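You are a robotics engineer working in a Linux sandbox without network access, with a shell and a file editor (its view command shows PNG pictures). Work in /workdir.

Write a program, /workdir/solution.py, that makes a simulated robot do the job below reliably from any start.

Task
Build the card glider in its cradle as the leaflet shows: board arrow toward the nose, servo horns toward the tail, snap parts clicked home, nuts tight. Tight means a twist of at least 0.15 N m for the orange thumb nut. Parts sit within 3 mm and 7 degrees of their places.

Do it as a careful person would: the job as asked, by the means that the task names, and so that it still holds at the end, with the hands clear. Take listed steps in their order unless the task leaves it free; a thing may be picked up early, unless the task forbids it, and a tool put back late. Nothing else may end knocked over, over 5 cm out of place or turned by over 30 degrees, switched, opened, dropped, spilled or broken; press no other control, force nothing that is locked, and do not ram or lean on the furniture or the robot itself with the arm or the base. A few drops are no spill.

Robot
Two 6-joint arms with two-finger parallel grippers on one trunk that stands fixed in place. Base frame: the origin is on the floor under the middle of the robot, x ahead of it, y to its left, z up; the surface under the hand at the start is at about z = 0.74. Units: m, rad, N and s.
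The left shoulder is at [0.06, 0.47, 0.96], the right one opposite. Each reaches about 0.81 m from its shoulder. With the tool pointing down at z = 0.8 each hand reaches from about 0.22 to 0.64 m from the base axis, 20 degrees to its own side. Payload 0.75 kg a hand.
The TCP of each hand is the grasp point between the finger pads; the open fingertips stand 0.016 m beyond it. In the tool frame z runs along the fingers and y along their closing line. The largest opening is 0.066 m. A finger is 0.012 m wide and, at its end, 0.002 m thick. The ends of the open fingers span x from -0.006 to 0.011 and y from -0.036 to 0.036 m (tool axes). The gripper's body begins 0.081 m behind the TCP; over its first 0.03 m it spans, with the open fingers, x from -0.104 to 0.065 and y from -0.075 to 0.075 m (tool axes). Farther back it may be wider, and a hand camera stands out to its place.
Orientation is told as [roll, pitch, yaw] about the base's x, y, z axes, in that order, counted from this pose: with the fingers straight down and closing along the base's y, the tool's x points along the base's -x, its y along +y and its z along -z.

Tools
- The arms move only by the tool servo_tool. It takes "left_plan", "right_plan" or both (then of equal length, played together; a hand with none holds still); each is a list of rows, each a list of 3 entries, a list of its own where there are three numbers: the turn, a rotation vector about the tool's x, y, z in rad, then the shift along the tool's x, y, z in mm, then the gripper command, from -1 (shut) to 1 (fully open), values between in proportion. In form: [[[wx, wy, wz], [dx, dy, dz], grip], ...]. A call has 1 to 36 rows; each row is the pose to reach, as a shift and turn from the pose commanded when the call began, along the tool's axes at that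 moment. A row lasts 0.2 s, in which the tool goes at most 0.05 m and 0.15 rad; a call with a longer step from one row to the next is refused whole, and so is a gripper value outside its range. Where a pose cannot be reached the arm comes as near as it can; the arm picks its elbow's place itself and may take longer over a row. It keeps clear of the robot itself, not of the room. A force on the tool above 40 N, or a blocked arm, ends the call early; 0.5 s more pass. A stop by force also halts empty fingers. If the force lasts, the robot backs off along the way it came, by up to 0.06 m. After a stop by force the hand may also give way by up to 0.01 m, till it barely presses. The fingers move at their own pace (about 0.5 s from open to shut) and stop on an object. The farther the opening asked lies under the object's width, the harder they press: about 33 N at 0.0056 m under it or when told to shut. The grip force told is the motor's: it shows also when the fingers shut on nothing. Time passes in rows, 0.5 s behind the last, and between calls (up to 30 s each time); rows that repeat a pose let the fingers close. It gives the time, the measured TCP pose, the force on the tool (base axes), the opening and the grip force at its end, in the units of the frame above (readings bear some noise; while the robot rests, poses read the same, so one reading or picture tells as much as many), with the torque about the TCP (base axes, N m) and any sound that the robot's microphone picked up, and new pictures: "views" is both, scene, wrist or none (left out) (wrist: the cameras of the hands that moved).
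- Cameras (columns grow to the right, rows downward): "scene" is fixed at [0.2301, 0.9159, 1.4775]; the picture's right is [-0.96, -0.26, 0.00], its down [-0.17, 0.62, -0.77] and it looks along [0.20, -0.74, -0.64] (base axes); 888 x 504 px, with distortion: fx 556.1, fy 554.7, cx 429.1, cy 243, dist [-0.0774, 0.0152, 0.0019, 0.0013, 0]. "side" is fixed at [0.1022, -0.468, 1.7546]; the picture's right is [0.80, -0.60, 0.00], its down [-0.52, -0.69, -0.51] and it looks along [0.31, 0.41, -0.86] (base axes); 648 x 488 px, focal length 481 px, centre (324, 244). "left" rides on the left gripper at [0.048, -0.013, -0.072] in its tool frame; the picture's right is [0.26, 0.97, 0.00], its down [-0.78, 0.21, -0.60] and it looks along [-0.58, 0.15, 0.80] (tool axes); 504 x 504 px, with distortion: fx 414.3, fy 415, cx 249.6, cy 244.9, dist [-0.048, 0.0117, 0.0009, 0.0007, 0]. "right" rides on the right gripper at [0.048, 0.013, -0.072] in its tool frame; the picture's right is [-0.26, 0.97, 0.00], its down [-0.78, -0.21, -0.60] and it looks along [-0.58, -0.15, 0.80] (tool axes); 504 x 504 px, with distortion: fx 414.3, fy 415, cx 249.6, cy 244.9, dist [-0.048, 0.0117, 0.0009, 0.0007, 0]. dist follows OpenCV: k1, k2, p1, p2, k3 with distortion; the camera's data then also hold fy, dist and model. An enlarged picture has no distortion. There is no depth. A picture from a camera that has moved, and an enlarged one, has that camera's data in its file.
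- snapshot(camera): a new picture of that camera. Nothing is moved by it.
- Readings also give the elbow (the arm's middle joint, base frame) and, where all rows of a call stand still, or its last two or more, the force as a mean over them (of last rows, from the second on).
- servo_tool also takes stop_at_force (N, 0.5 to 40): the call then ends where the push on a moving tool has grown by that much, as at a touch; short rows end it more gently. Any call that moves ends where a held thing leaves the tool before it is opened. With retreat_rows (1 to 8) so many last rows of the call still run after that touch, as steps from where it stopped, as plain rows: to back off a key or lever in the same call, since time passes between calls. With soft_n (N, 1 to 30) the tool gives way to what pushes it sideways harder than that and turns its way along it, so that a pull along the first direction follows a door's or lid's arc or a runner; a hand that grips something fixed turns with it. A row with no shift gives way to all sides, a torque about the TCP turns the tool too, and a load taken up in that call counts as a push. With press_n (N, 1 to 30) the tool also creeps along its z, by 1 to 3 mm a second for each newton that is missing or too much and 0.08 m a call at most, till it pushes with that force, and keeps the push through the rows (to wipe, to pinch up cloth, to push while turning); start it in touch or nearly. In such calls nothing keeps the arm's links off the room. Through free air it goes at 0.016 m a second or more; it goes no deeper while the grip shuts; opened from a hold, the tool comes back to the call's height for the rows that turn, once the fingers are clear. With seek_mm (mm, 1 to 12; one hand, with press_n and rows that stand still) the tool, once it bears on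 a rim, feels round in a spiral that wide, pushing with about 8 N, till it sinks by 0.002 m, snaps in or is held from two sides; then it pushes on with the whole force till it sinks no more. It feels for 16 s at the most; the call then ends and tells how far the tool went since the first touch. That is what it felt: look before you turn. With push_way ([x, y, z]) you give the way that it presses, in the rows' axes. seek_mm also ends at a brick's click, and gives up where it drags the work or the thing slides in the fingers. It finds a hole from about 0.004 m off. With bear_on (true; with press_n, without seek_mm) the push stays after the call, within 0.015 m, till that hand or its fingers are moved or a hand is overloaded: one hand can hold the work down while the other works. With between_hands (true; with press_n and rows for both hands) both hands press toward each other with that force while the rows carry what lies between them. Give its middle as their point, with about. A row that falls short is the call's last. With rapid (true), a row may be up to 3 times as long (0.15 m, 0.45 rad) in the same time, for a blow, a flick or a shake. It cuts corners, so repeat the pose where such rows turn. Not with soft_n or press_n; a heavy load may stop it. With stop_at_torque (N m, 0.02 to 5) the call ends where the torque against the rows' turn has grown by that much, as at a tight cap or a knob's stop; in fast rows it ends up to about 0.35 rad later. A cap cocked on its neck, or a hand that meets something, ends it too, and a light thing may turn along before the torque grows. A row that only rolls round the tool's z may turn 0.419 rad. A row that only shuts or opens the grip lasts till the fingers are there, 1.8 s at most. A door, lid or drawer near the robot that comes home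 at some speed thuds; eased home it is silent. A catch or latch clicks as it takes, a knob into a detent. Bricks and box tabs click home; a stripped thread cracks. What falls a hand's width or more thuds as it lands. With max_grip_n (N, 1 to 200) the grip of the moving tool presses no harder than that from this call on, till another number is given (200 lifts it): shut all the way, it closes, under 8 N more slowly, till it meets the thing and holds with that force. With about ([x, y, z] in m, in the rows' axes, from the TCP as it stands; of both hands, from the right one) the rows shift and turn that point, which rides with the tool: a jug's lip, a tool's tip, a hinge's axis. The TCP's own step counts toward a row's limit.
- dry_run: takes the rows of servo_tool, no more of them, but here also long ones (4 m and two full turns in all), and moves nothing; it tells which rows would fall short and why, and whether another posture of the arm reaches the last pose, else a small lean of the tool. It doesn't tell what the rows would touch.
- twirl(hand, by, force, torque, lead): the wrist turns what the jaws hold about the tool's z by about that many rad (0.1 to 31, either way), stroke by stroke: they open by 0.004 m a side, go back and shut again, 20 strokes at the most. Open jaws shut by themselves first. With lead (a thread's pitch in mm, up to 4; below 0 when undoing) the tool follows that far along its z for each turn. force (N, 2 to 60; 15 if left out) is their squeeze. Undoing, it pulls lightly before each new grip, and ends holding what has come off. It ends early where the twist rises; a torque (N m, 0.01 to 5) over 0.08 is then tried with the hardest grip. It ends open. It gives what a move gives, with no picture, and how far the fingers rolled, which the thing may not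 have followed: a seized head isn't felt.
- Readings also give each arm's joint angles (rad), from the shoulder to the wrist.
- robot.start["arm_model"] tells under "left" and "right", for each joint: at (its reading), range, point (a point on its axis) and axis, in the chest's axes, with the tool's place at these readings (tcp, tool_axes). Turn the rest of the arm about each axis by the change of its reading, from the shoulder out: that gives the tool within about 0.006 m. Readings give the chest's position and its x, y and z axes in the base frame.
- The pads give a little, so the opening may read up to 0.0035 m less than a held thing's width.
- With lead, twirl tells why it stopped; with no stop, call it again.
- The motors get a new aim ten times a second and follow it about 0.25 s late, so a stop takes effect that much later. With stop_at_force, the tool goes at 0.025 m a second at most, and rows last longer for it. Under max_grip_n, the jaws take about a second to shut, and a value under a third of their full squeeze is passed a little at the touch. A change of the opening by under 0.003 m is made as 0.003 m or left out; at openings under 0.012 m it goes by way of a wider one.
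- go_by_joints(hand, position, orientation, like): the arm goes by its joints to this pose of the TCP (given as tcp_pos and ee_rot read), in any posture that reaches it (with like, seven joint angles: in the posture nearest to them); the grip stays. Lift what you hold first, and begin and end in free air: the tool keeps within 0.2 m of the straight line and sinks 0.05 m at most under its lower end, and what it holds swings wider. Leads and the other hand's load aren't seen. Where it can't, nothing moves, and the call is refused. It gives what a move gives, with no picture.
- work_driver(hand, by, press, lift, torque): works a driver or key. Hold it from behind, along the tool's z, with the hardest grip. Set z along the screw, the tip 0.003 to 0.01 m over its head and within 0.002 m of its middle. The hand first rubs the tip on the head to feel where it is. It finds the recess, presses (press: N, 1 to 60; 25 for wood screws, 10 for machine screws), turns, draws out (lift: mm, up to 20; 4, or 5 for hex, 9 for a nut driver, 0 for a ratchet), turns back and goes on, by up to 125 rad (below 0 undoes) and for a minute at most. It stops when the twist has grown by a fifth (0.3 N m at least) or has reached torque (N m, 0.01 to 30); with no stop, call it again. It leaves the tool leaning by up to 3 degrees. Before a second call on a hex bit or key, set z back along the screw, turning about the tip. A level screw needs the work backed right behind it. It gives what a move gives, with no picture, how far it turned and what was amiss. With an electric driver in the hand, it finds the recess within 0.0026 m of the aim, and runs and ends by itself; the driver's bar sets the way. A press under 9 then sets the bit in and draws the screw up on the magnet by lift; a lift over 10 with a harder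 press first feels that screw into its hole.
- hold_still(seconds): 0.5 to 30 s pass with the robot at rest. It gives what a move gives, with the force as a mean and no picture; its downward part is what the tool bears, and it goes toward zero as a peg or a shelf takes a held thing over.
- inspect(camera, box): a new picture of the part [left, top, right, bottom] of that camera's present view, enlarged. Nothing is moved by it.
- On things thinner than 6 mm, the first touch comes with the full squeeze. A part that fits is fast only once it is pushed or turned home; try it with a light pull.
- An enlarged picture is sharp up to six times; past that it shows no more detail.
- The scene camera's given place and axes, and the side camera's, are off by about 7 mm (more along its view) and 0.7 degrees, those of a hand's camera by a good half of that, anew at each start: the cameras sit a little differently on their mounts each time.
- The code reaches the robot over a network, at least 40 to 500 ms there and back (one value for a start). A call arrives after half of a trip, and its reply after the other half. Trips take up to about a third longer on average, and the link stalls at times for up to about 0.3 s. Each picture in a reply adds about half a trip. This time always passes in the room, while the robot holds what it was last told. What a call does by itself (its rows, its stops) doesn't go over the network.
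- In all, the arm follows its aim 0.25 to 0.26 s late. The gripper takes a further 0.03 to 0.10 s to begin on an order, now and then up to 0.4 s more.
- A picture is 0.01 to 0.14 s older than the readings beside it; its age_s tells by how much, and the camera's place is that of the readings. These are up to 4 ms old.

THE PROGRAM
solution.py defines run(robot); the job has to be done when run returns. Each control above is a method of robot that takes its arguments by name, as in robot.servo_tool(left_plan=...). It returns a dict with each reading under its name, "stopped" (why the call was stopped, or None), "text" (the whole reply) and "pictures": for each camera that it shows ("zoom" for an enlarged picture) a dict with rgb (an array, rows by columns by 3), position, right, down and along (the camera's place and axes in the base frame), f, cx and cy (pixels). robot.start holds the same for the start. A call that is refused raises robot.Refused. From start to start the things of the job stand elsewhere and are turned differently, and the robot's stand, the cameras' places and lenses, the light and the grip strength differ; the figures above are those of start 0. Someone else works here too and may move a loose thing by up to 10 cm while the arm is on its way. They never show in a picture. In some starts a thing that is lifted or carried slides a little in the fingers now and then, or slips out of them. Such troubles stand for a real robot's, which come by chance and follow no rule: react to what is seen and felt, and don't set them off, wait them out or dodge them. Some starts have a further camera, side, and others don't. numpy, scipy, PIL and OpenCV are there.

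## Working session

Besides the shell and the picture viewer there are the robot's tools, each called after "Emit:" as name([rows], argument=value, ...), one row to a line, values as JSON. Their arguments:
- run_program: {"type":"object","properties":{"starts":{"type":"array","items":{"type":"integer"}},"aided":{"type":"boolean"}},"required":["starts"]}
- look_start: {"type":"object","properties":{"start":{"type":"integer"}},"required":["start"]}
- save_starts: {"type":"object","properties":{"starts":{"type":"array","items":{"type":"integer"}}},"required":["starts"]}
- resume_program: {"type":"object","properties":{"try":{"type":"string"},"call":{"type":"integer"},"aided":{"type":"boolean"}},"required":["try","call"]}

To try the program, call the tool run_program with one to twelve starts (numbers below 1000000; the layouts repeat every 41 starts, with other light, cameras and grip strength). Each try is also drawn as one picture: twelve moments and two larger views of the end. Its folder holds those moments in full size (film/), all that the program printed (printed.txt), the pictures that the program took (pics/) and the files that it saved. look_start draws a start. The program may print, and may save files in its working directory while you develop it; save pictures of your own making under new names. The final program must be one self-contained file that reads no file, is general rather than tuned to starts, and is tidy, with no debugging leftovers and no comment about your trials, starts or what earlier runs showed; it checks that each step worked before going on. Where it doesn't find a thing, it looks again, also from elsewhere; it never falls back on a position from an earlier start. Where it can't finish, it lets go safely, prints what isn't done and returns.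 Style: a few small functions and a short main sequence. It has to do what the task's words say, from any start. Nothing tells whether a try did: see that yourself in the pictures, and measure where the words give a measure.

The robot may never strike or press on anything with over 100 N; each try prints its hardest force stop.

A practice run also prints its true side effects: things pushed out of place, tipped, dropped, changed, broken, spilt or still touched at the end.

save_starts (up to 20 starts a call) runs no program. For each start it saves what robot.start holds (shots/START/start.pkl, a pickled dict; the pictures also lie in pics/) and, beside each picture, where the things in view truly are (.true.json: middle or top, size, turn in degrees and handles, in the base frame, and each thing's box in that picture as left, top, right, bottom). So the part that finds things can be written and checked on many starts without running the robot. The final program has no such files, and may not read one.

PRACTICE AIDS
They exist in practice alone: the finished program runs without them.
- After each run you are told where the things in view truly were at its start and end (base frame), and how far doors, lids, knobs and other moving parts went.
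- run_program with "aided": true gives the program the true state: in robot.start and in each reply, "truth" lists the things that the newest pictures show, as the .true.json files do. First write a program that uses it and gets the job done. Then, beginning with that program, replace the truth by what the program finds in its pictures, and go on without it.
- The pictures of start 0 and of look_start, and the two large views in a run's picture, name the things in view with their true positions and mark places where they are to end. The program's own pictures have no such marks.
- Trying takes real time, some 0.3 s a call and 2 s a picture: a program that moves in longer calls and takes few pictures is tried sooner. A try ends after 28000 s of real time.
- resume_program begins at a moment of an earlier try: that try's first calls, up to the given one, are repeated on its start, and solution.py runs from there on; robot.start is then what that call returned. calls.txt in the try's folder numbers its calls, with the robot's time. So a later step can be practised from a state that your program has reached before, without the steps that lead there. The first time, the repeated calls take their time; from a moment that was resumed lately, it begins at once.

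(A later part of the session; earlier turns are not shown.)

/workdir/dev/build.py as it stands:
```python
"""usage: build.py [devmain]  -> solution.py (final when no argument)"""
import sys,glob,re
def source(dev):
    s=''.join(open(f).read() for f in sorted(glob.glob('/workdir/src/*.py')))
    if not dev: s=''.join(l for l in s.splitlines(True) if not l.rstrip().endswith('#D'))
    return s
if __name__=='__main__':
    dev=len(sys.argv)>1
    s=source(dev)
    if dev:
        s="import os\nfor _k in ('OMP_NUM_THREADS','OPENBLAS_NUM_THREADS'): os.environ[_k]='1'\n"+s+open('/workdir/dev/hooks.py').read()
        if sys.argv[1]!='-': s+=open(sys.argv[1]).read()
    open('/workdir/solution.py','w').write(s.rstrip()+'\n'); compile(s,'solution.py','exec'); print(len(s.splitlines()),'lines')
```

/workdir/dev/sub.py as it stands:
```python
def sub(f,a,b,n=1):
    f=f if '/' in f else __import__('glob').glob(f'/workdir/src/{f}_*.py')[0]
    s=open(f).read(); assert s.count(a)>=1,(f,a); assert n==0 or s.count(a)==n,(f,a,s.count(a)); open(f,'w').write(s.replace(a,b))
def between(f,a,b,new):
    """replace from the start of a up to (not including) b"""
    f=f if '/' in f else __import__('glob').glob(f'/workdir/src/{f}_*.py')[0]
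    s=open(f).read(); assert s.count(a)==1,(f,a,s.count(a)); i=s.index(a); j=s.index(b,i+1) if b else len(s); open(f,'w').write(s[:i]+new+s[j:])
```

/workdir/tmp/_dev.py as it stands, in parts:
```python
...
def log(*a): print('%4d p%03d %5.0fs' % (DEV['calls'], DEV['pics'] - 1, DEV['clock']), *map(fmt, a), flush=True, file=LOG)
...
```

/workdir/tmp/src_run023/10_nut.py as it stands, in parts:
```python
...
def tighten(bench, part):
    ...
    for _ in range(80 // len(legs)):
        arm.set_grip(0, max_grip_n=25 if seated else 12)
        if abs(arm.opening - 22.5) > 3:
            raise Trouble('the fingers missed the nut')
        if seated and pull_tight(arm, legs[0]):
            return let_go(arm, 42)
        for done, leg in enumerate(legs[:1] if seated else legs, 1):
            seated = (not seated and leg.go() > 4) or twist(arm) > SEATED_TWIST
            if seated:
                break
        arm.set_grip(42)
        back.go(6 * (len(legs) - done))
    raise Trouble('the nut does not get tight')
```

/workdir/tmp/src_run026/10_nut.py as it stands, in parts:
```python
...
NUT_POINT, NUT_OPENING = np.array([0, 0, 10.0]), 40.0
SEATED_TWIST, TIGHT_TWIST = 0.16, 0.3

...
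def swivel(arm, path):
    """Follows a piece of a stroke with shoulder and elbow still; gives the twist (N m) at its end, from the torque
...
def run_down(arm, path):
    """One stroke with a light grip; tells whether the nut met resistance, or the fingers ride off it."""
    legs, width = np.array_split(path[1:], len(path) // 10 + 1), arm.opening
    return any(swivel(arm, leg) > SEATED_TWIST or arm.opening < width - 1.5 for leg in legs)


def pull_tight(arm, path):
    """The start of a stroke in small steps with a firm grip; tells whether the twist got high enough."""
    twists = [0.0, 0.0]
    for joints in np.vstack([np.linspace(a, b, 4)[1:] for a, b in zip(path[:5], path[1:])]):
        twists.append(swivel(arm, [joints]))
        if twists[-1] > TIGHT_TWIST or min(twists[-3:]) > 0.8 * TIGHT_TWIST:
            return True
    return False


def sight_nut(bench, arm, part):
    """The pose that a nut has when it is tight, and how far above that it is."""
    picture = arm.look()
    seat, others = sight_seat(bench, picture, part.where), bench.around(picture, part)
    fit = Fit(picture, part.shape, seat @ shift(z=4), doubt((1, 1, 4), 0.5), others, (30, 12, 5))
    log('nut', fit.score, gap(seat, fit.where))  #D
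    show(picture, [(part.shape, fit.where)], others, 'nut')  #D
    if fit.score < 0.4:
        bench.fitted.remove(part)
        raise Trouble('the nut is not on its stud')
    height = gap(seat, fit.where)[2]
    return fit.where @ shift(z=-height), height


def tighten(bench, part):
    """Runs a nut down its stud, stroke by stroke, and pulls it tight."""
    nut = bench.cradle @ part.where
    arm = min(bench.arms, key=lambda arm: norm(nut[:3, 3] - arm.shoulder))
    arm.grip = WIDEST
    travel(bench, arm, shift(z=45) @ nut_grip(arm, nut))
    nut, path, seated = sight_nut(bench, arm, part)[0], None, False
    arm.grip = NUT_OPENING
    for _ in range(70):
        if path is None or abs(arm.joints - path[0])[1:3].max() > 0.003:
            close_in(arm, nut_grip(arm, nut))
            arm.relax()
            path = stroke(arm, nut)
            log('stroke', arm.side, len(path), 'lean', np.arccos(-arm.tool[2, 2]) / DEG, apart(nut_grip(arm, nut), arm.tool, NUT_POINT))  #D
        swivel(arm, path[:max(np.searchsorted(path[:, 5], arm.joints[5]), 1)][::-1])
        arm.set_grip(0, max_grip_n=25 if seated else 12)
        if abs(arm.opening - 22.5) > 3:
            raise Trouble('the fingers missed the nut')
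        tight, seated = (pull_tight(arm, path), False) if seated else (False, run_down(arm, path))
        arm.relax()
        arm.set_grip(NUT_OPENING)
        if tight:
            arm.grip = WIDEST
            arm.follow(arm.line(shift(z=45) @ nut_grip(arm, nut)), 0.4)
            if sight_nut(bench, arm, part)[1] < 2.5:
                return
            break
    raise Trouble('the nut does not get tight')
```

```bash
cd /workdir; cat src/09_work.py
```

```text
# ---------------------------------------------------------------- taking parts up and putting them down


# Half the size of the lettering that alone tells the top of a plain box, and the rolls that leave its outline the same.
LETTERING = {'receiver': ((3, 13), (0, 90, -90, 180)), 'battery': ((7, 18), (0, 180))}


def sight_again(bench, picture, part, reach, yaw=0.0):
    """A new sighting of a loose part near where it is thought to be, or turned there by `yaw`."""
    others, guess = bench.around(picture, part), pose(part.middle) @ spin(z=yaw) @ pose(-part.middle) @ part.where
    found = best_part(picture, part.kind, [guess], others, picture.depths(others), reach)
    log('turned' if yaw else 'again', part.kind, found.score, gap(guess, found.where), found.evidence)  #D
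    yaw or show(picture, [(part.shape, found.where)], others, part.kind)  #D
    return found


def lettering(picture, part, where, depths):
    """Above 0 if the picture shows lettering on the top of a box at this pose, below 0 if that face is plain."""
    half = np.array(LETTERING[part.kind][0])
    points = carry(where, np.insert(pixel_grid(-half, half, 0.5).reshape(-1, 2), 2, 2 * part.shape.half[2], axis=1))
    column, row = np.clip(np.rint(picture.pixels(points)).astype(int), 0, picture.size - 1).T
    seen = depths[row, column] > norm(points - picture.eye, axis=1)
    if seen.mean() < 0.6 or unit(picture.eye - points.mean(0)) @ where[:3, 2] < 0.3:
        return 0.0
    low, high = np.percentile(picture.smooth[row, column].min(1)[seen], (15, 92))
    return np.log((high + 10) / (low + 10)) - 0.25


def merit(part, found):
    """How much speaks for a new sighting of a part: the picture, whether parts usually lie so, that it is not in
    the table, and that it has not swapped its ends."""
    usual = max(found.where[2, :3] @ rest[2, :3] for rest in usual_rests(found.kind))
    sunk = TABLE_Z - carry(found.where, found.shape.corners)[:, 2].min()
    swapped = part.heading_checked and found.where[:3, 0] @ part.where[:3, 0] < -0.7
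    return (found.evidence * np.interp(usual, (0.94, 0.99, 0.9995), (0.9, 0.96, 1)) * np.interp(sunk, (4, 14), (1, 0.75))
            * (0.8 if swapped else 1))


def sight_closely(bench, picture, part):
    """A new sighting of a loose part that tells which way up and round it lies, and whether it leans."""
    kind, shape, others, worth = part.kind, part.shape, bench.around(picture, part), partial(merit, part)
    depths, centre = picture.depths(others), carry(part.where, shape.balance)
    tumbled = [[shift(*centre[:2]) @ where for where in lyings(kind, [rest])] for rest in all_rests(kind)]
    level = [best_part(picture, kind, guesses, others, depths, 20) for guesses in [[part.where], *tumbled]]
    best = max(level, key=worth).where
    centre, heading = carry(best, shape.balance), np.arctan2(best[1, 0], best[0, 0])
    level += [best_part(picture, kind, [lying(shape, centre, heading + half, rest)], others, depths, 12)
              for rest in usual_rests(kind) for half in (0, np.pi)]
    level.sort(key=worth)
    leaning = [best_part(picture, kind, [found.where], others, depths, 0, 10) for found in level[-4:] if found.score]
    found = max(level + leaning, key=worth)
    if kind in LETTERING and found.score:
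        rolled = [found.where @ shift(*shape.middle) @ spin(y=roll * DEG) @ shift(*-shape.middle) for roll in LETTERING[kind][1]]
        log('lettering', np.array([lettering(picture, part, where, depths) for where in rolled]))  #D
        found.where = max(rolled, key=lambda where: lettering(picture, part, where, depths) + 0.01 * where[2, 2])
    log('closely', kind, found.score, 'level', np.array([f.score for f in level[-4:]]), 'lean', np.array([f.score for f in leaning]), gap(part.where, found.where), 'up', found.where[2, :3], 'truth', truth_error(found, DEV['truth'] or []))  #D
    show(picture, [(shape, found.where)], others, kind)  #D
    return found


def renew(bench, part, found, least):
    """Takes over a new sighting of a loose part, or forgets the part if that is too poor."""
    if found.score < least:
        bench.loose.remove(part)
        bench.refuted.append((part.kind, part.middle))
        raise Trouble(f'the {part.kind} is not where it was')
    part.where = found.where
    return found.score


def inspect(bench, part):
    """Looks from near by at a loose part and at what lies beside it."""
    picture = view(bench, bench.arms, part.middle, 170 + part.shape.radius, part=part)
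    if clearance([(CRADLE, bench.cradle)], part.middle[None])[0] < 60:
        sight_cradle(bench, picture)
    part.score = renew(bench, part, sight_closely(bench, picture, part), 0.42)
    for other in bench.loose:
        if other is not part and norm(other.middle - part.middle) < other.shape.radius + 90:
            found = sight_again(bench, picture, other, 8)
            other.where = found.where if found.score > 0.6 else other.where
    afloat = carry(part.where, part.shape.corners)[:, 2].min() - TABLE_Z
    part.where = shift(z=-afloat * (afloat < 4)) @ part.where


def confirm(bench, picture, part):
    """Sights a part from the hand that comes for it, and checks which way round it lies; gives the score."""
    found, part.heading_checked = sight_again(bench, picture, part, 12), True
    turned = found if part.kind in SYMMETRY else sight_again(bench, picture, part, 12, np.pi)
    if turned.evidence > 1.2 * found.evidence:
        renew(bench, part, turned, 0.45)
        raise Trouble(f'the {part.kind} lies the other way round')
    return renew(bench, part, found, 0.33)


def sight_held(bench, picture):
    """Measures how the held part sits in the fingers; it may have slid or turned in them."""
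    arm, others, best = picture.arm, bench.around(picture, picture.arm.held), None
    frame = inv(arm.in_hand) @ TIP
    for mm, degrees, spans in [((1, 0.7, 1), 0.7, (16, 8, 4)), ((4, 0.7, 4), (1, 6, 1), (40, 16, 8, 4)),
                               ((5, 2, 5), (5, 14, 5), (70, 30, 12, 6, 4))]:
        fit = Fit(picture, arm.held.shape, picture.tool @ arm.in_hand, doubt(mm, degrees, frame), others, spans)
        log('held', arm.held.kind, fit.score, fit.count, gap(frame, inv(fit.where) @ picture.tool @ TIP)) if best is None or fit.score > best.score + 0.05 else None  #D
        best = fit if best is None or fit.score > best.score + 0.05 else best
    show(picture, [(arm.held.shape, best.where)], others, 'held')  #D
    if best.score < 0.3:
        raise Trouble(f'the {arm.held.kind} sits badly in the fingers')
    arm.in_hand = inv(picture.tool) @ best.where


def close_in(arm, goal):
    """Moves the last bit along the fingers to a grasp, keeping to the line."""
    miss = np.zeros(6)
    for back in (14, 0):
        stop = goal @ shift(z=-back)
        arm.follow(arm.line(shift(z=max(-miss[2], 0)) @ stop), 0.3)
        for _ in range(6):
            miss, blocked = apart(stop, arm.tool, TIP[:3, 3]), arm.lift > 7.5
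            log('   close', back, miss, DEV['last'][arm.side + '_force'])  #D
            if blocked and miss[2] > 3.5:
                raise Trouble(f'the {arm.side} hand meets something')
            if miss[2] < (-6 if back else -2.5):
                arm.follow(arm.line(stop), 0.3)
            elif norm(miss[:2]) > 1 or not (back or blocked or miss[2] < 1.5):
                arm.trim(stop, TIP[:3, 3], 0 if back or blocked else np.clip(miss[2] - 0.5, 0, 3))
            else:
                break
        if back and norm(miss[:2]) > 4:
            raise Trouble(f'the {arm.side} hand does not get to its place')


def take(bench, part, station):
    """Picks a loose part up, looking at it twice more on the way."""
    arm, grasp, reach = station.arm, station.grasp, inv(part.where) @ station.tool
    arm.tried.append(station.tool)
    arm.grip = WIDEST
    travel(bench, arm, station.above)
    score = confirm(bench, arm.look(), part)
    arm.set_grip(station.opening)
    arm.follow(arm.line(part.where @ reach @ shift(z=-28)), 0.5)
    renew(bench, part, sight_again(bench, arm.look(), part, 4), 0.6 * score)
    close_in(arm, part.where @ reach)
    miss = gap(part.where @ reach, arm.tool)
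    arm.set_grip(0, max_grip_n=200)
    log('shut', arm.opening, grasp.width, miss)  #D
    if not -4.5 < arm.opening - grasp.width < 1.5:
        let_go(arm, station.opening, (station.above - station.tool)[:3, 3])
        raise Trouble(f'the fingers missed the {part.kind}')
    arm.held, arm.held_width, arm.grasp = part, arm.opening, grasp
    arm.in_hand = inv(grasp.tool @ nudge(miss * (1, 0, 1, 0, 1, 0)))
    bench.loose.remove(part)
    arm.follow([way_out(bench.things(), arm, arm.joints, 40)], 0.4)
    sight_held(bench, arm.look())


def let_go(arm, opening, away=(0, 0, 45)):
    arm.held = None
    arm.set_grip(opening)
    arm.follow(arm.line(pose(away) @ arm.tool), 0.4)
    arm.grip = WIDEST


def touch_down(arm, goal):
    """Lowers the hand to a goal, or till it bears on something; gives by how much it is off."""
    arm.follow(arm.line(shift(z=7) @ goal), 0.4)
    for _ in range(16):
        off = apart(goal, arm.tool, TIP[:3, 3])
        log('   down', off, DEV['last'][arm.side + '_force'])  #D
        if arm.lift > 7 and off[2] < 7 or off[2] < -9:
            break
        arm.trim(goal, TIP[:3, 3], 2.5)
    return off


def set_down(bench, station):
    """Lowers the held part till it bears on the table, and lets go."""
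    arm, part = station.arm, station.arm.held
    travel(bench, arm, shift(z=35) @ station.where @ inv(arm.in_hand))
    off = touch_down(arm, station.where @ inv(arm.in_hand))
    arm.relax()
    part.where = fallen(part.shape, shift(*off[:2]) @ station.where)
    bench.loose.append(part)
    let_go(arm, station.opening, (station.above - station.tool)[:3, 3])


def slide(bench, part):
    """Draws a part that no hand can take along the table, with shut fingertips on its top."""
    move, arm, tool, end = plan_to_slide(bench, part)
    log('SLIDE', part.kind, arm.side, carry(tool, TIP[:3, 3]) - part.middle, move, np.arccos(-tool[2, 2]) / DEG)  #D
    arm.tried.append(tool)
    arm.grip, reach = WIDEST, inv(part.where) @ tool
    travel(bench, arm, tool @ shift(z=-STAND_OFF))
    confirm(bench, arm.look(), part)
    arm.set_grip(0)
    touch_down(arm, part.where @ reach)
    pressed = shift(z=-11) @ arm.tool
    arm.follow([arm.joints_for(pressed @ nudge(share * gap(tool, end))) for share in np.linspace(0, 1, 5)], 0.15)
    log('   slid', apart(pressed, arm.tool, TIP[:3, 3]), DEV['last'][arm.side + '_force'])  #D
    part.where = shift(*apart(pressed, arm.tool, TIP[:3, 3])[:2]) @ part.where
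    arm.relax()
    let_go(arm, 0, (0, 0, 35))


def put_away(bench, arm):
    """Sets the held part down on the handiest free spot."""
    things, spots = bench.things(), np.array(free_spots(bench, arm.held, [present_rest(arm.held)]))
    tools = spots @ inv(arm.in_hand)
    prices = efforts(arm, tools) + crowding(Relief(things).room(tools)) + norm(tools[:, :3, 3] - arm.tool[:3, 3], axis=1) / 200
    stations = [Station(things, arm, arm.grasp, spots[i], prices[i]) for i in np.argsort(prices)[:12]]
    set_down(bench, min(stations, key=lambda station: station.cost))


# ---------------------------------------------------------------- fitting parts

# For each kind: how far above its seat it meets it, at which x of its own, whether it snaps in, and by how much
# it keeps off the fuselage's wall (along x) on its way down.
JOINS = {
    'board': (7.3, 0, True, 0), 'receiver': (6.5, 0, False, 0), 'battery': (6.5, 0, False, 0),
    'boom': (14.3, 69.5, True, -3), 'servo': (19, 0, False, 0), 'tailplane': (22, 0, False, 0), 'fin': (12, 0, True, 0),
    'left wing': (22.3, 15, False, 0), 'right wing': (22.3, 15, False, 0), 'nut': (12.3, 0, False, 0),
    'hatch': (5, 0, True, 0), 'nose': (14.3, -14, True, 3)}
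NUT_TRAVEL = 7.0


def base_of(bench, seat):
    """What a seat is on, as (shape, pose) pairs in the cradle's frame: the tail so far, or else the fuselage."""
    tail = [(part.shape, part.where) for part in bench.fitted if part.kind in ('boom', 'tailplane')]
    return tail if tail and seat[0, 3] < -100 else [(HULL, np.eye(4))]


def sight_seat(bench, picture, seat):
    """Where a seat is as this picture has it, also if the glider has shifted in its cradle."""
    cradle, base = sight_cradle(bench, picture), base_of(bench, seat)
    cradle = bench.cradle if cradle is None else cradle
    shape, others = joined(base), bench.around(picture, *(shape for shape, _ in base))
    firm, shifted = (Fit(picture, shape, cradle, doubt(mm, degrees, seat), others, spans)
                     for mm, degrees, spans in [(1, 0.5, (20, 8, 4)), (7, 2.5, (70, 30, 12, 6, 4))])
    log('base', firm.score, firm.count, gap(cradle @ seat, firm.where @ seat), 'shifted', shifted.score, gap(cradle @ seat, shifted.where @ seat))  #D
    fit = shifted if shifted.score > firm.score + 0.12 else firm
    show(picture, [(shape, fit.where)], others, 'base')  #D
    return (fit.where if fit.score > 0.45 and fit.count > 60 else cradle) @ seat


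def take_aim(bench, arm, seat):
    """Where the seat is, from a picture that also tells how the part is held."""
    picture = arm.look()
    target = sight_seat(bench, picture, seat)
    sight_held(bench, picture)
    log('OFF', gap(target, picture.tool @ arm.in_hand))  #D
    return target


def lower(arm, goal, point, entry, floor):
    """Lowers the held part to `floor` mm above its seat, feeling about where it bears; gives the height reached."""
    touches, free = 0, 5.2
    for _ in range(50):
        off = apart(goal, arm.tool, point)
        log('   lower', off, 'lead %.0f' % (1000 * (arm.aim - arm.joints)[1]), DEV['last'][arm.side + '_force'])  #D
        if off[2] > entry + 2:
            free = np.clip(arm.lift, free, 7.5)
        bearing, inside = arm.lift > free + 1.3, off[2] < entry - 2.5
        touches += bearing
        if off[2] < floor + 1.2 or touches > 12 or (bearing and inside and off[2] < floor + 3):
            break
        if bearing and touches % 3 == 0:
            log('   wiggle')  #D
            arm.wiggle(0.001 * touches + 0.002)
        elif bearing:
            arm.trim(goal, point, -1.5 * (arm.lift > free + 3.3))
        elif inside:
            arm.trim(goal, point, np.clip(off[2] - floor, 1.5, 4))
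        else:
            steady = norm(off[:2]) < max(0.8, (off[2] - entry - 1) / 2) or off[2] < entry + 1
            arm.trim(goal, point, steady * np.clip((off[2] - entry) / 2, 1.5, 4))
    return off[2]


def snap_home(arm, point):
    """Pushes the part down, harder and harder until it clicks; tells whether it did."""
    for force in (5, 10, 15, 20, 24, 27, 30):
        if arm.snapped or arm.press(point, force)['stopped']:
            break
        log('   push', force, carry(arm.tool, point), DEV['last'][arm.side + '_force'])  #D
    arm.relax()
    return arm.snapped


def put_in(bench, station, seat):
    """Brings the held part to its seat, puts it in and lets go."""
    arm, part = station.arm, station.arm.held
    (entry, mate, snaps, aside), floor = JOINS[part.kind], NUT_TRAVEL * (part.kind == 'nut')
    arm.tried.append(station.tool)
    travel(bench, arm, shift(z=entry + 25) @ station.where @ shift(x=aside) @ inv(arm.in_hand))
    for _ in range(3):
        target = take_aim(bench, arm, seat)
        arm.follow(arm.line(target @ shift(aside, 0, entry + 6) @ inv(arm.in_hand)), 0.4)
        target, arm.snapped = take_aim(bench, arm, seat), False
        point = carry(arm.in_hand, (mate, 0, 0))
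        checkpoint(bench, 'lined up')  #D
        height = lower(arm, target @ inv(arm.in_hand), point, entry, floor)
        log('HEIGHT', part.kind, height)  #D
        if height < entry - 2 and snap_home(arm, point) if snaps else height < max(floor + 3, entry - 8):
            arm.relax()
            return let_go(arm, station.opening)
        take_aim(bench, arm, seat)  #D
        arm.follow(arm.line(target @ shift(0, 0, entry + 4) @ inv(arm.in_hand)), 0.3)
    raise Trouble(f'the {part.kind} does not go into its seat')


def check_seated(bench, arm, part, seat):
    """Looks whether a part that was let go lies in its seat; if not, it counts as loose again."""
    picture = arm.look()
    resting, others = sight_seat(bench, picture, seat) @ shift(z=NUT_TRAVEL * (part.kind == 'nut')), bench.around(picture)
    home, off = (Fit(picture, part.shape, resting @ shift(z=rise), doubt((0.7, 0.7, mm), degrees), others, spans)
                 for rise, mm, degrees, spans in [(0, 0.7, 1.5, (10, 5)), (6, 6, 4, (40, 16, 8, 5))])
    miss, clicked = gap(resting, off.where), JOINS[part.kind][2]
    log('FINAL', part.kind, home.score, off.score, gap(resting, home.where), miss)  #D
    show(picture, [(part.shape, home.where)], others, 'final')  #D
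    if not clicked and max(home.score, off.score) < 0.3:
        raise Trouble(f'the {part.kind} is gone from its seat')
    if not clicked and off.score > home.score + 0.08 and (miss[2] > 2.5 or norm(miss[3:]) > 5 * DEG):
        part.where = off.where
        bench.loose.append(part)
        raise Trouble(f'the {part.kind} is not down in its seat')
    part.where = seat
    bench.fitted.append(part)
```

```bash
cd /workdir; dev/py - <<'E'
from sub import *
sub('10','SEATED_TWIST, TIGHT_TWIST = 0.16, 0.3','SEATED_TWIST, TIGHT_TWIST, AMPLE_TWIST = 0.16, 0.3, 0.42')
between('10','def pull_tight','def sight_nut','''def pull_tight(arm, path):
    """Half a stroke in small steps with the hardest grip, until the twist is ample; gives the twist that it held."""
    last = held = 0.0
    for joints in np.vstack([np.linspace(a, b, 4)[1:] for a, b in zip(path[:13], path[1:])]):
        if held > AMPLE_TWIST or arm.opening < 19.5:
            break
        twist = swivel(arm, [joints])
        last, held = twist, max(held, min(last, twist))
    return held


''')
sub('10','nut, path, seated = sight_nut(bench, arm, part)[0], None, False','nut, path, seated, twists = sight_nut(bench, arm, part)[0], None, False, [0.0, 0.0]')
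sub('10','max_grip_n=25 if seated else 12','max_grip_n=200 if seated else 12')
sub('10','''        tight, seated = (pull_tight(arm, path), False) if seated else (False, run_down(arm, path))
''','''        if seated:
            twists = sorted([*twists, pull_tight(arm, path)])
            log('PULLS', np.array(twists[2:]))  #D
        seated = twists[-1] > TIGHT_TWIST or not seated and run_down(arm, path)
''')
sub('10','        if tight:\n','        if twists[-1] > AMPLE_TWIST or twists[-2] > TIGHT_TWIST:\n')
E
sed -n '/^def tighten/,$p' src/10_nut.py; awk 'NR>=165 && NR<=330' runs/026_start7/log.txt | grep -vE "  down|swing|lettering|cradle right|again nose|PLAN" | cut -c1-200
```

```text
def tighten(bench, part):
    """Runs a nut down its stud, stroke by stroke, and pulls it tight."""
    nut = bench.cradle @ part.where
    arm = min(bench.arms, key=lambda arm: norm(nut[:3, 3] - arm.shoulder))
    arm.grip = WIDEST
    travel(bench, arm, shift(z=45) @ nut_grip(arm, nut))
    nut, path, seated, twists = sight_nut(bench, arm, part)[0], None, False, [0.0, 0.0]
    arm.grip = NUT_OPENING
    for _ in range(70):
        if path is None or abs(arm.joints - path[0])[1:3].max() > 0.003:
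            close_in(arm, nut_grip(arm, nut))
            arm.relax()
            path = stroke(arm, nut)
            log('stroke', arm.side, len(path), 'lean', np.arccos(-arm.tool[2, 2]) / DEG, apart(nut_grip(arm, nut), arm.tool, NUT_POINT))  #D
        swivel(arm, path[:max(np.searchsorted(path[:, 5], arm.joints[5]), 1)][::-1])
        arm.set_grip(0, max_grip_n=200 if seated else 12)
        if abs(arm.opening - 22.5) > 3:
            raise Trouble('the fingers missed the nut')
        if seated:
            twists = sorted([*twists, pull_tight(arm, path)])
            log('PULLS', np.array(twists[2:]))  #D
        seated = twists[-1] > TIGHT_TWIST or not seated and run_down(arm, path)
        arm.relax()
        arm.set_grip(NUT_OPENING)
        if twists[-1] > AMPLE_TWIST or twists[-2] > TIGHT_TWIST:
            arm.grip = WIDEST
            arm.follow(arm.line(shift(z=45) @ nut_grip(arm, nut)), 0.4)
            if sight_nut(bench, arm, part)[1] < 2.5:
                return
            break
    raise Trouble('the nut does not get tight')


 114 p030   340s    slid [-9.75 -18.52 2.87 | -3.21 2.48 0.11] [11.0, 7.9, -7.0]
 120 p031   353s closely receiver 0.65 level [0.61 0.65 0.65 0.65] lean [0.61 0.65 0.65 0.65] [-1.83 -21.85 -1.03 | -0.05 0.24 -0.87] up [-0.01  0.01  1.  ] truth [ -0.8  -11.22  -0.42  -0.99   0.54]
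 120 p031   353s SLIDE receiver right [ 2.05 -5.48 13.9 ] [ -3.82 -21.67   0.  ] 50.00
 122 p032   373s again receiver 0.68 [1.04 -2.28 -0.50 | -0.80 -0.18 0.21] 2.39
 130 p032   388s    slid [-3.63 -22.30 -3.89 | -3.57 2.82 -0.14] [20.7, 13.6, -12.7]
 135 p033   396s closely receiver 0.66 level [0.61 0.66 0.66 0.66] lean [0.61 0.66 0.66 0.66] [5.64 -20.49 -0.13 | 0.62 -0.26 -0.54] up [0. 0. 1.] truth [ -1.07 -10.25  -0.37  -1.31   0.21]
 135 p033   396s SLIDE receiver right [ 2.13 -5.38 13.74] [ -3.82 -21.67   0.  ] 48.00
 138 p034   420s again receiver 0.62 [0.85 0.23 0.78 | -0.03 0.08 0.17] 2.21
 146 p034   435s    slid [-3.31 -23.22 -4.04 | -1.80 1.51 -0.34] [10.5, 6.7, -10.5]
 152 p035   448s closely receiver 0.64 level [0.61 0.63 0.64 0.64] lean [0.61 0.64 0.64 0.64] [6.92 -21.86 -0.67 | 0.38 -0.17 -0.42] up [0.   0.01 1.  ] truth [ -1.38 -10.62   0.11  -0.56   0.57]
 152 p035   448s SLIDE receiver right [ 2.05 -5.48 13.89] [ -3.82 -21.67   0.  ] 50.00
 154 p036   469s again receiver 0.69 [1.20 -2.11 -0.45 | -0.91 0.08 0.51] 2.36
 158 p036   478s    slid [-3.62 -22.01 -4.62 | -3.60 2.98 0.19] [20.2, 13.7, -11.6]
 163 p037   486s closely receiver 0.65 level [0.59 0.65 0.64 0.65] lean [0.6  0.65 0.65 0.65] [5.30 -19.87 -0.12 | 0.52 0.13 -0.46] up [-0.  0.  1.] truth [ -0.84 -10.14  -0.29  -0.52   0.17]
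 163 p037   486s SLIDE receiver right [ 2.13 -5.38 13.74] [ -3.82 -21.67   0.  ] 48.00
 166 p038   509s again receiver 0.63 [0.78 0.29 0.65 | 0.18 0.07 0.12] 2.19
 174 p038   525s    slid [-4.19 -21.60 -3.47 | -1.58 1.22 -0.08] [21.8, 14.4, -11.6]
 180 p039   537s closely receiver 0.65 level [0.61 0.66 0.65 0.65] lean [0.61 0.65 0.65 0.65] [5.26 -21.09 -0.65 | -0.07 -0.06 -0.14] up [-0.  0.  1.] truth [ -1.82 -10.47  -0.09  -0.53   0.28]
 180 p039   537s SLIDE receiver right [ 2.05 -5.48 13.87] [ -3.82 -21.67   0.  ] 50.00
 182 p040   557s again receiver 0.67 [1.19 -2.12 -0.30 | -0.65 -0.08 0.27] 2.36
 191 p040   574s    slid [-3.65 -22.62 -4.30 | -3.53 2.96 0.11] [20.0, 14.1, -12.6]
 196 p041   582s closely receiver 0.64 level [0.59 0.64 0.64 0.64] lean [0.6  0.64 0.64 0.64] [5.30 -20.13 -0.03 | 0.49 0.06 -0.51] up [-0.  0.  1.] truth [ -1.05 -10.38  -0.12  -0.77   0.12]
 196 p041   582s SLIDE receiver right [ 2.05 -5.48 13.85] [-11.   -19.05   0.  ] 50.00
 199 p042   610s again receiver 0.62 [0.75 -0.28 0.84 | 0.28 0.09 0.01] 2.19
 203 p042   619s    slid [-11.38 -18.67 -3.51 | -3.65 3.04 0.11] [19.8, 13.1, -11.6]
 209 p043   632s closely receiver 0.66 level [0.61 0.66 0.66 0.66] lean [0.62 0.66 0.66 0.66] [-1.90 -20.72 -0.63 | -0.03 -0.18 -0.26] up [0.   0.01 1.  ] truth [ -1.59 -10.97   0.11  -1.03   0.36]
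 209 p043   632s SLIDE receiver right [ 2.05 -5.48 13.87] [ -3.82 -21.67   0.  ] 50.00
 211 p044   654s again receiver 0.68 [1.05 -2.74 -0.44 | -0.89 0.13 0.37] 2.41
 215 p044   663s    slid [-3.09 -22.46 -4.10 | -3.53 2.87 0.04] [21.7, 14.3, -10.9]
 218 p044   667s TROUBLE the receiver cannot be brought to its seat
 218 p044   667s CHECKPOINT trouble real 1372 cpu 246
 221 p045   673s closely receiver 0.66 level [0.56 0.61 0.66 0.66] lean [0.66 0.61 0.66 0.66] [6.84 -18.02 0.46 | 1.18 -0.30 -0.63] up [0.   0.01 1.  ] truth [ -1.97 -11.36   0.26  -1.29   0.69]
 221 p045   673s SLIDE receiver right [ 2.13 -5.38 13.78] [ -3.82 -21.67   0.  ] 48.00
 224 p046   700s again receiver 0.62 [0.21 -1.02 0.51 | -0.19 0.13 0.46] 2.21
 230 p046   712s    slid [-3.67 -22.70 -4.49 | -3.72 2.99 0.04] [23.0, 16.1, -10.1]
 236 p047   724s closely receiver 0.63 level [0.58 0.62 0.63 0.63] lean [0.58 0.62 0.62 0.62] [6.57 -21.74 -0.46 | -0.06 0.07 -0.03] up [0.   0.01 1.  ] truth [ -1.06 -10.8    0.08  -0.86   0.4 ]
 236 p047   724s SLIDE receiver right [ 2.05 -5.49 13.88] [ -3.82 -21.67   0.  ] 50.00
 238 p048   744s again receiver 0.67 [0.93 -2.07 -0.62 | -0.86 -0.12 0.33] 2.36
 243 p048   755s    slid [-3.30 -23.03 -4.69 | -3.65 2.99 -0.05] [22.7, 14.5, -11.4]
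 248 p049   762s closely receiver 0.65 level [0.59 0.64 0.65 0.65] lean [0.61 0.65 0.65 0.65] [7.23 -19.70 0.38 | 0.83 0.11 -0.22] up [0.   0.01 1.  ] truth [ -2.52 -10.77   0.04  -0.75   0.37]
 248 p049   762s SLIDE receiver right [ 2.13 -5.38 13.76] [ -3.82 -21.67   0.  ] 48.00
 251 p050   788s again receiver 0.61 [-0.18 -0.64 0.54 | 0.11 0.12 0.00] 2.14
 260 p050   804s    >> servo_tool stopped in row 4 (right hand): the force on the tool passed its limit at 40 N (the readings are from after the stop); the commanded pose is now the measured one 
 261 p050   805s TROUBLE the right arm was stopped on its way
 261 p050   805s CHECKPOINT trouble real 1626 cpu 303
 265 p051   817s closely receiver 0.67 level [0.62 0.66 0.67 0.67] lean [0.61 0.66 0.67 0.66] [-0.25 0.73 -0.32 | -0.07 -0.01 0.10] up [-0.    0.01  1.  ] truth [ -2.2  -11.04   0.32  -0.65   0.42]
 265 p051   817s SLIDE receiver right [ 2.55 -5.79 13.77] [ -3.82 -21.67   0.  ] 48.00
 267 p052   838s again receiver 0.64 [-0.29 -0.96 -1.00 | -0.67 0.10 -0.22] 2.17
```

```bash
cd /workdir; ls runs/026_start7 runs/026_start7/ov | head -120; cat tmp/t37.py; cat tmp/t39.py
```

```text
runs/026_start7:
calls.txt
ck
film
film.png
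log.txt
ov
pics
printed.txt
rec
solution.py
trace.pkl

runs/026_start7/ov:
p000_cradle.jpg
p001_leaflet.jpg
p002_cradle.jpg
p003_cradle.jpg
p004_cradle.jpg
p005_cradle.jpg
p006_cradle.jpg
p007_cradle.jpg
p008_cradle.jpg
p009_cradle.jpg
p010_parts.jpg
p011_parts.jpg
p012_parts.jpg
p013_parts.jpg
p014_parts.jpg
p015_parts.jpg
p016_parts.jpg
p017_parts.jpg
p018_parts.jpg
p019_parts.jpg
p020_parts.jpg
p021_parts.jpg
p022_board.jpg
p023_board.jpg
p024_board.jpg
p025_held.jpg
p026_base.jpg
p026_cradle.jpg
p026_held.jpg
p027_base.jpg
p027_cradle.jpg
p027_held.jpg
p028_base.jpg
p028_cradle.jpg
p028_final.jpg
p029_cradle.jpg
p029_nose.jpg
p029_receiver.jpg
p030_receiver.jpg
p031_cradle.jpg
p031_nose.jpg
p031_receiver.jpg
p032_receiver.jpg
p033_cradle.jpg
p033_nose.jpg
p033_receiver.jpg
p034_receiver.jpg
p035_cradle.jpg
p035_nose.jpg
p035_receiver.jpg
p036_receiver.jpg
p037_cradle.jpg
p037_nose.jpg
p037_receiver.jpg
p038_receiver.jpg
p039_cradle.jpg
p039_nose.jpg
p039_receiver.jpg
p040_receiver.jpg
p041_cradle.jpg
p041_nose.jpg
p041_receiver.jpg
p042_receiver.jpg
p043_cradle.jpg
p043_nose.jpg
p043_receiver.jpg
p044_receiver.jpg
p045_cradle.jpg
p045_nose.jpg
p045_receiver.jpg
p046_receiver.jpg
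p047_cradle.jpg
p047_nose.jpg
p047_receiver.jpg
p048_receiver.jpg
p049_cradle.jpg
p049_nose.jpg
p049_receiver.jpg
p050_receiver.jpg
p051_cradle.jpg
p051_nose.jpg
p051_receiver.jpg
p052_receiver.jpg
p053_cradle.jpg
p053_nose.jpg
p053_receiver.jpg
p054_receiver.jpg
p055_cradle.jpg
p055_nose.jpg
p055_receiver.jpg
p056_receiver.jpg
p057_cradle.jpg
p057_nose.jpg
p057_receiver.jpg
p058_receiver.jpg
p059_cradle.jpg
p059_nose.jpg
p059_receiver.jpg
p060_receiver.jpg
p061_cradle.jpg
p061_receiver.jpg
p062_parts.jpg
p062_strays.jpg
p063_cradle.jpg
p063_nose.jpg
p063_receiver.jpg
from env import *
from PIL import ImageDraw
def top(b,name,extra=()):
    S=1.2; im=Image.new('RGB',(1100,700),(60,110,80)); d=ImageDraw.Draw(im)
    px=lambda p:((550-p[1])*S*0.85,(850-p[0])*S*0.85)
    sol=[(carry(w,s)[:,2].max(),carry(w,s),c) for sh,w in b.things()[1:]+list(extra) for c,g in sh.by_colour.items() for s in g]
    for z,s,c in sorted(sol,key=lambda x:x[0]):
        try: h=ConvexHull(s[:,:2]).vertices
        except Exception: continue
        col=tuple(int(v) for v in np.clip(np.exp(LOG_RGB[COLOUR[c]])*np.array([90,130,105]),0,255))
        d.polygon([px(p) for p in s[h]],fill=col,outline=(0,0,0))
    for a in b.arms:
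        for r in (600,700):
            c=px(a.shoulder); rr=r*S*0.85; d.ellipse([c[0]-rr,c[1]-rr,c[0]+rr,c[1]+rr],outline=(255,255,0))
    im.save(name)
if __name__=='__main__':
  for st,k in [(7,"receiver"),(13,"battery")]:
    b=truth_bench(st,1); top(b,f'tmp/top{st}.png')
    p=[q for q in b.loose if q.kind==k][0]; th=b.things(p); rows=[]
    print(st,k,p.where[:3,3],np.arctan2(p.where[1,0],p.where[0,0])/DEG,b.calibration.state[:3],b.leaflet[:2,3])
    for arm in b.arms:
        for g in grasps(k):
            for w in twins(k,p.where)[:1]:
                tools=w@g.skewed; e=efforts(arm,tools)
                for s in np.flatnonzero(e<np.inf):
                    op=min(g.spans[s]+6.2,66)
                    if op-g.spans[s]<2: continue
                    rows.append((hand_room(th,tools[s],op),arm.side,g.width,g.fits,SKEWS[s]/DEG,e[s],arm.strain(tools[s]@shift(z=-STAND_OFF)),np.arccos(-tools[s][2,2])/DEG,op-g.spans[s]))
    for r in sorted(rows,key=lambda r:-r[0])[:8]: print('   ',*map(fmt,r))
from t37 import *
def desc(s): return '| %s w%d c%.1f l%.0f %s'%(s.arm.side[0],s.grasp.width,s.cost,np.arccos(-s.tool[2,2])/DEG,s.where[:2,3].round())
for st,n in [(7,1),(13,2)]:
    b=truth_bench(st,1)
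    for k,at in STEPS[:n]:
        b.loose.remove([p for p in b.loose if p.kind==k][0]); b.fitted.append(Part(k,shift(*at)))
    k,at=STEPS[n]; p=[q for q in b.loose if q.kind==k][0]; seat=shift(*at); iv=carry(b.cradle,HULL.middle)
    for i in range(4):
        t=time.time(); m=plan_to_seat(b,p,b.cradle@seat,iv); print(st,p.middle,'%.1fs'%(time.time()-t),*map(desc,m),flush=True)
        if m: break
        t=time.time(); move,arm,tool,end=plan_to_slide(b,p); print('  slide',arm.side,carry(tool,TIP[:3,3])-p.middle,move,np.arccos(-tool[2,2])/DEG,arm.joints_for(tool),'%.1fs'%(time.time()-t))
        p.where=pose(move*0.7)@p.where
```

```bash
cd /workdir; python dev/build.py - ; timeout 200 dev/py tmp/t37.py | cut -c1-160; dev/m 3 500 runs/026_start7/ov/p029_receiver.jpg runs/026_start7/ov/p030_receiver.jpg runs/026_start7/ov/p033_receiver.jpg; cp tmp/a.png tmp/b.png
```

```text
2119 lines
7 receiver [622.  26. 740.] -25.0 [460.    60.    -1.57] [720.02  66.93]
    -5.42 right 20 False [-12. -13.] 9.95 inf 46.45 6.20
    -7.53 left 34 True [-24. -13.] 6.63 0.5012843055388118 46.45 6.20
    -7.84 left 34 True [-24.   0.] 5.33 2.607510848369831 45.00 6.20
    -7.90 right 20 False [  0. -13.] 9.07 inf 52.50 6.20
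    -8.03 left 34 True [-12.   0.] 5.59 inf 45.00 6.20
    -8.25 left 34 True [-24.  13.] 6.21 1.0163599047430343 39.37 6.20
    -8.55 left 34 True [0. 0.] 5.32 2.058973146797296 45.00 6.20
    -8.72 left 34 True [-24.  13.] 6.19 inf 46.45 6.20
13 battery [594. -29. 740.] 29.999999999999996 [410.    10.    -1.57] [664.54  67.23]
    -3.72 left 30 True [24. 13.] 7.83 inf 46.45 6.20
    -5.11 right 60 True [ 0. 13.] 4.62 0.01595287405217971 32.45 3.69
    -7.79 right 60 True [ 0. 13.] 3.02 1.7515479443177924 39.37 3.69
    -7.80 left 30 True [ 12. -13.] 7.89 inf 46.45 6.20
    -7.80 left 30 False [ 24. -13.] 5.30 1.190536954627456 46.45 6.20
    -7.93 left 30 False [24.  0.] 6.52 0.5036776747851777 37.50 6.20
    -8.25 left 30 True [ 12. -13.] 7.95 inf 50.76 6.20
    -8.58 left 30 True [12.  0.] 7.86 2.887742646382122 45.00 6.20
```

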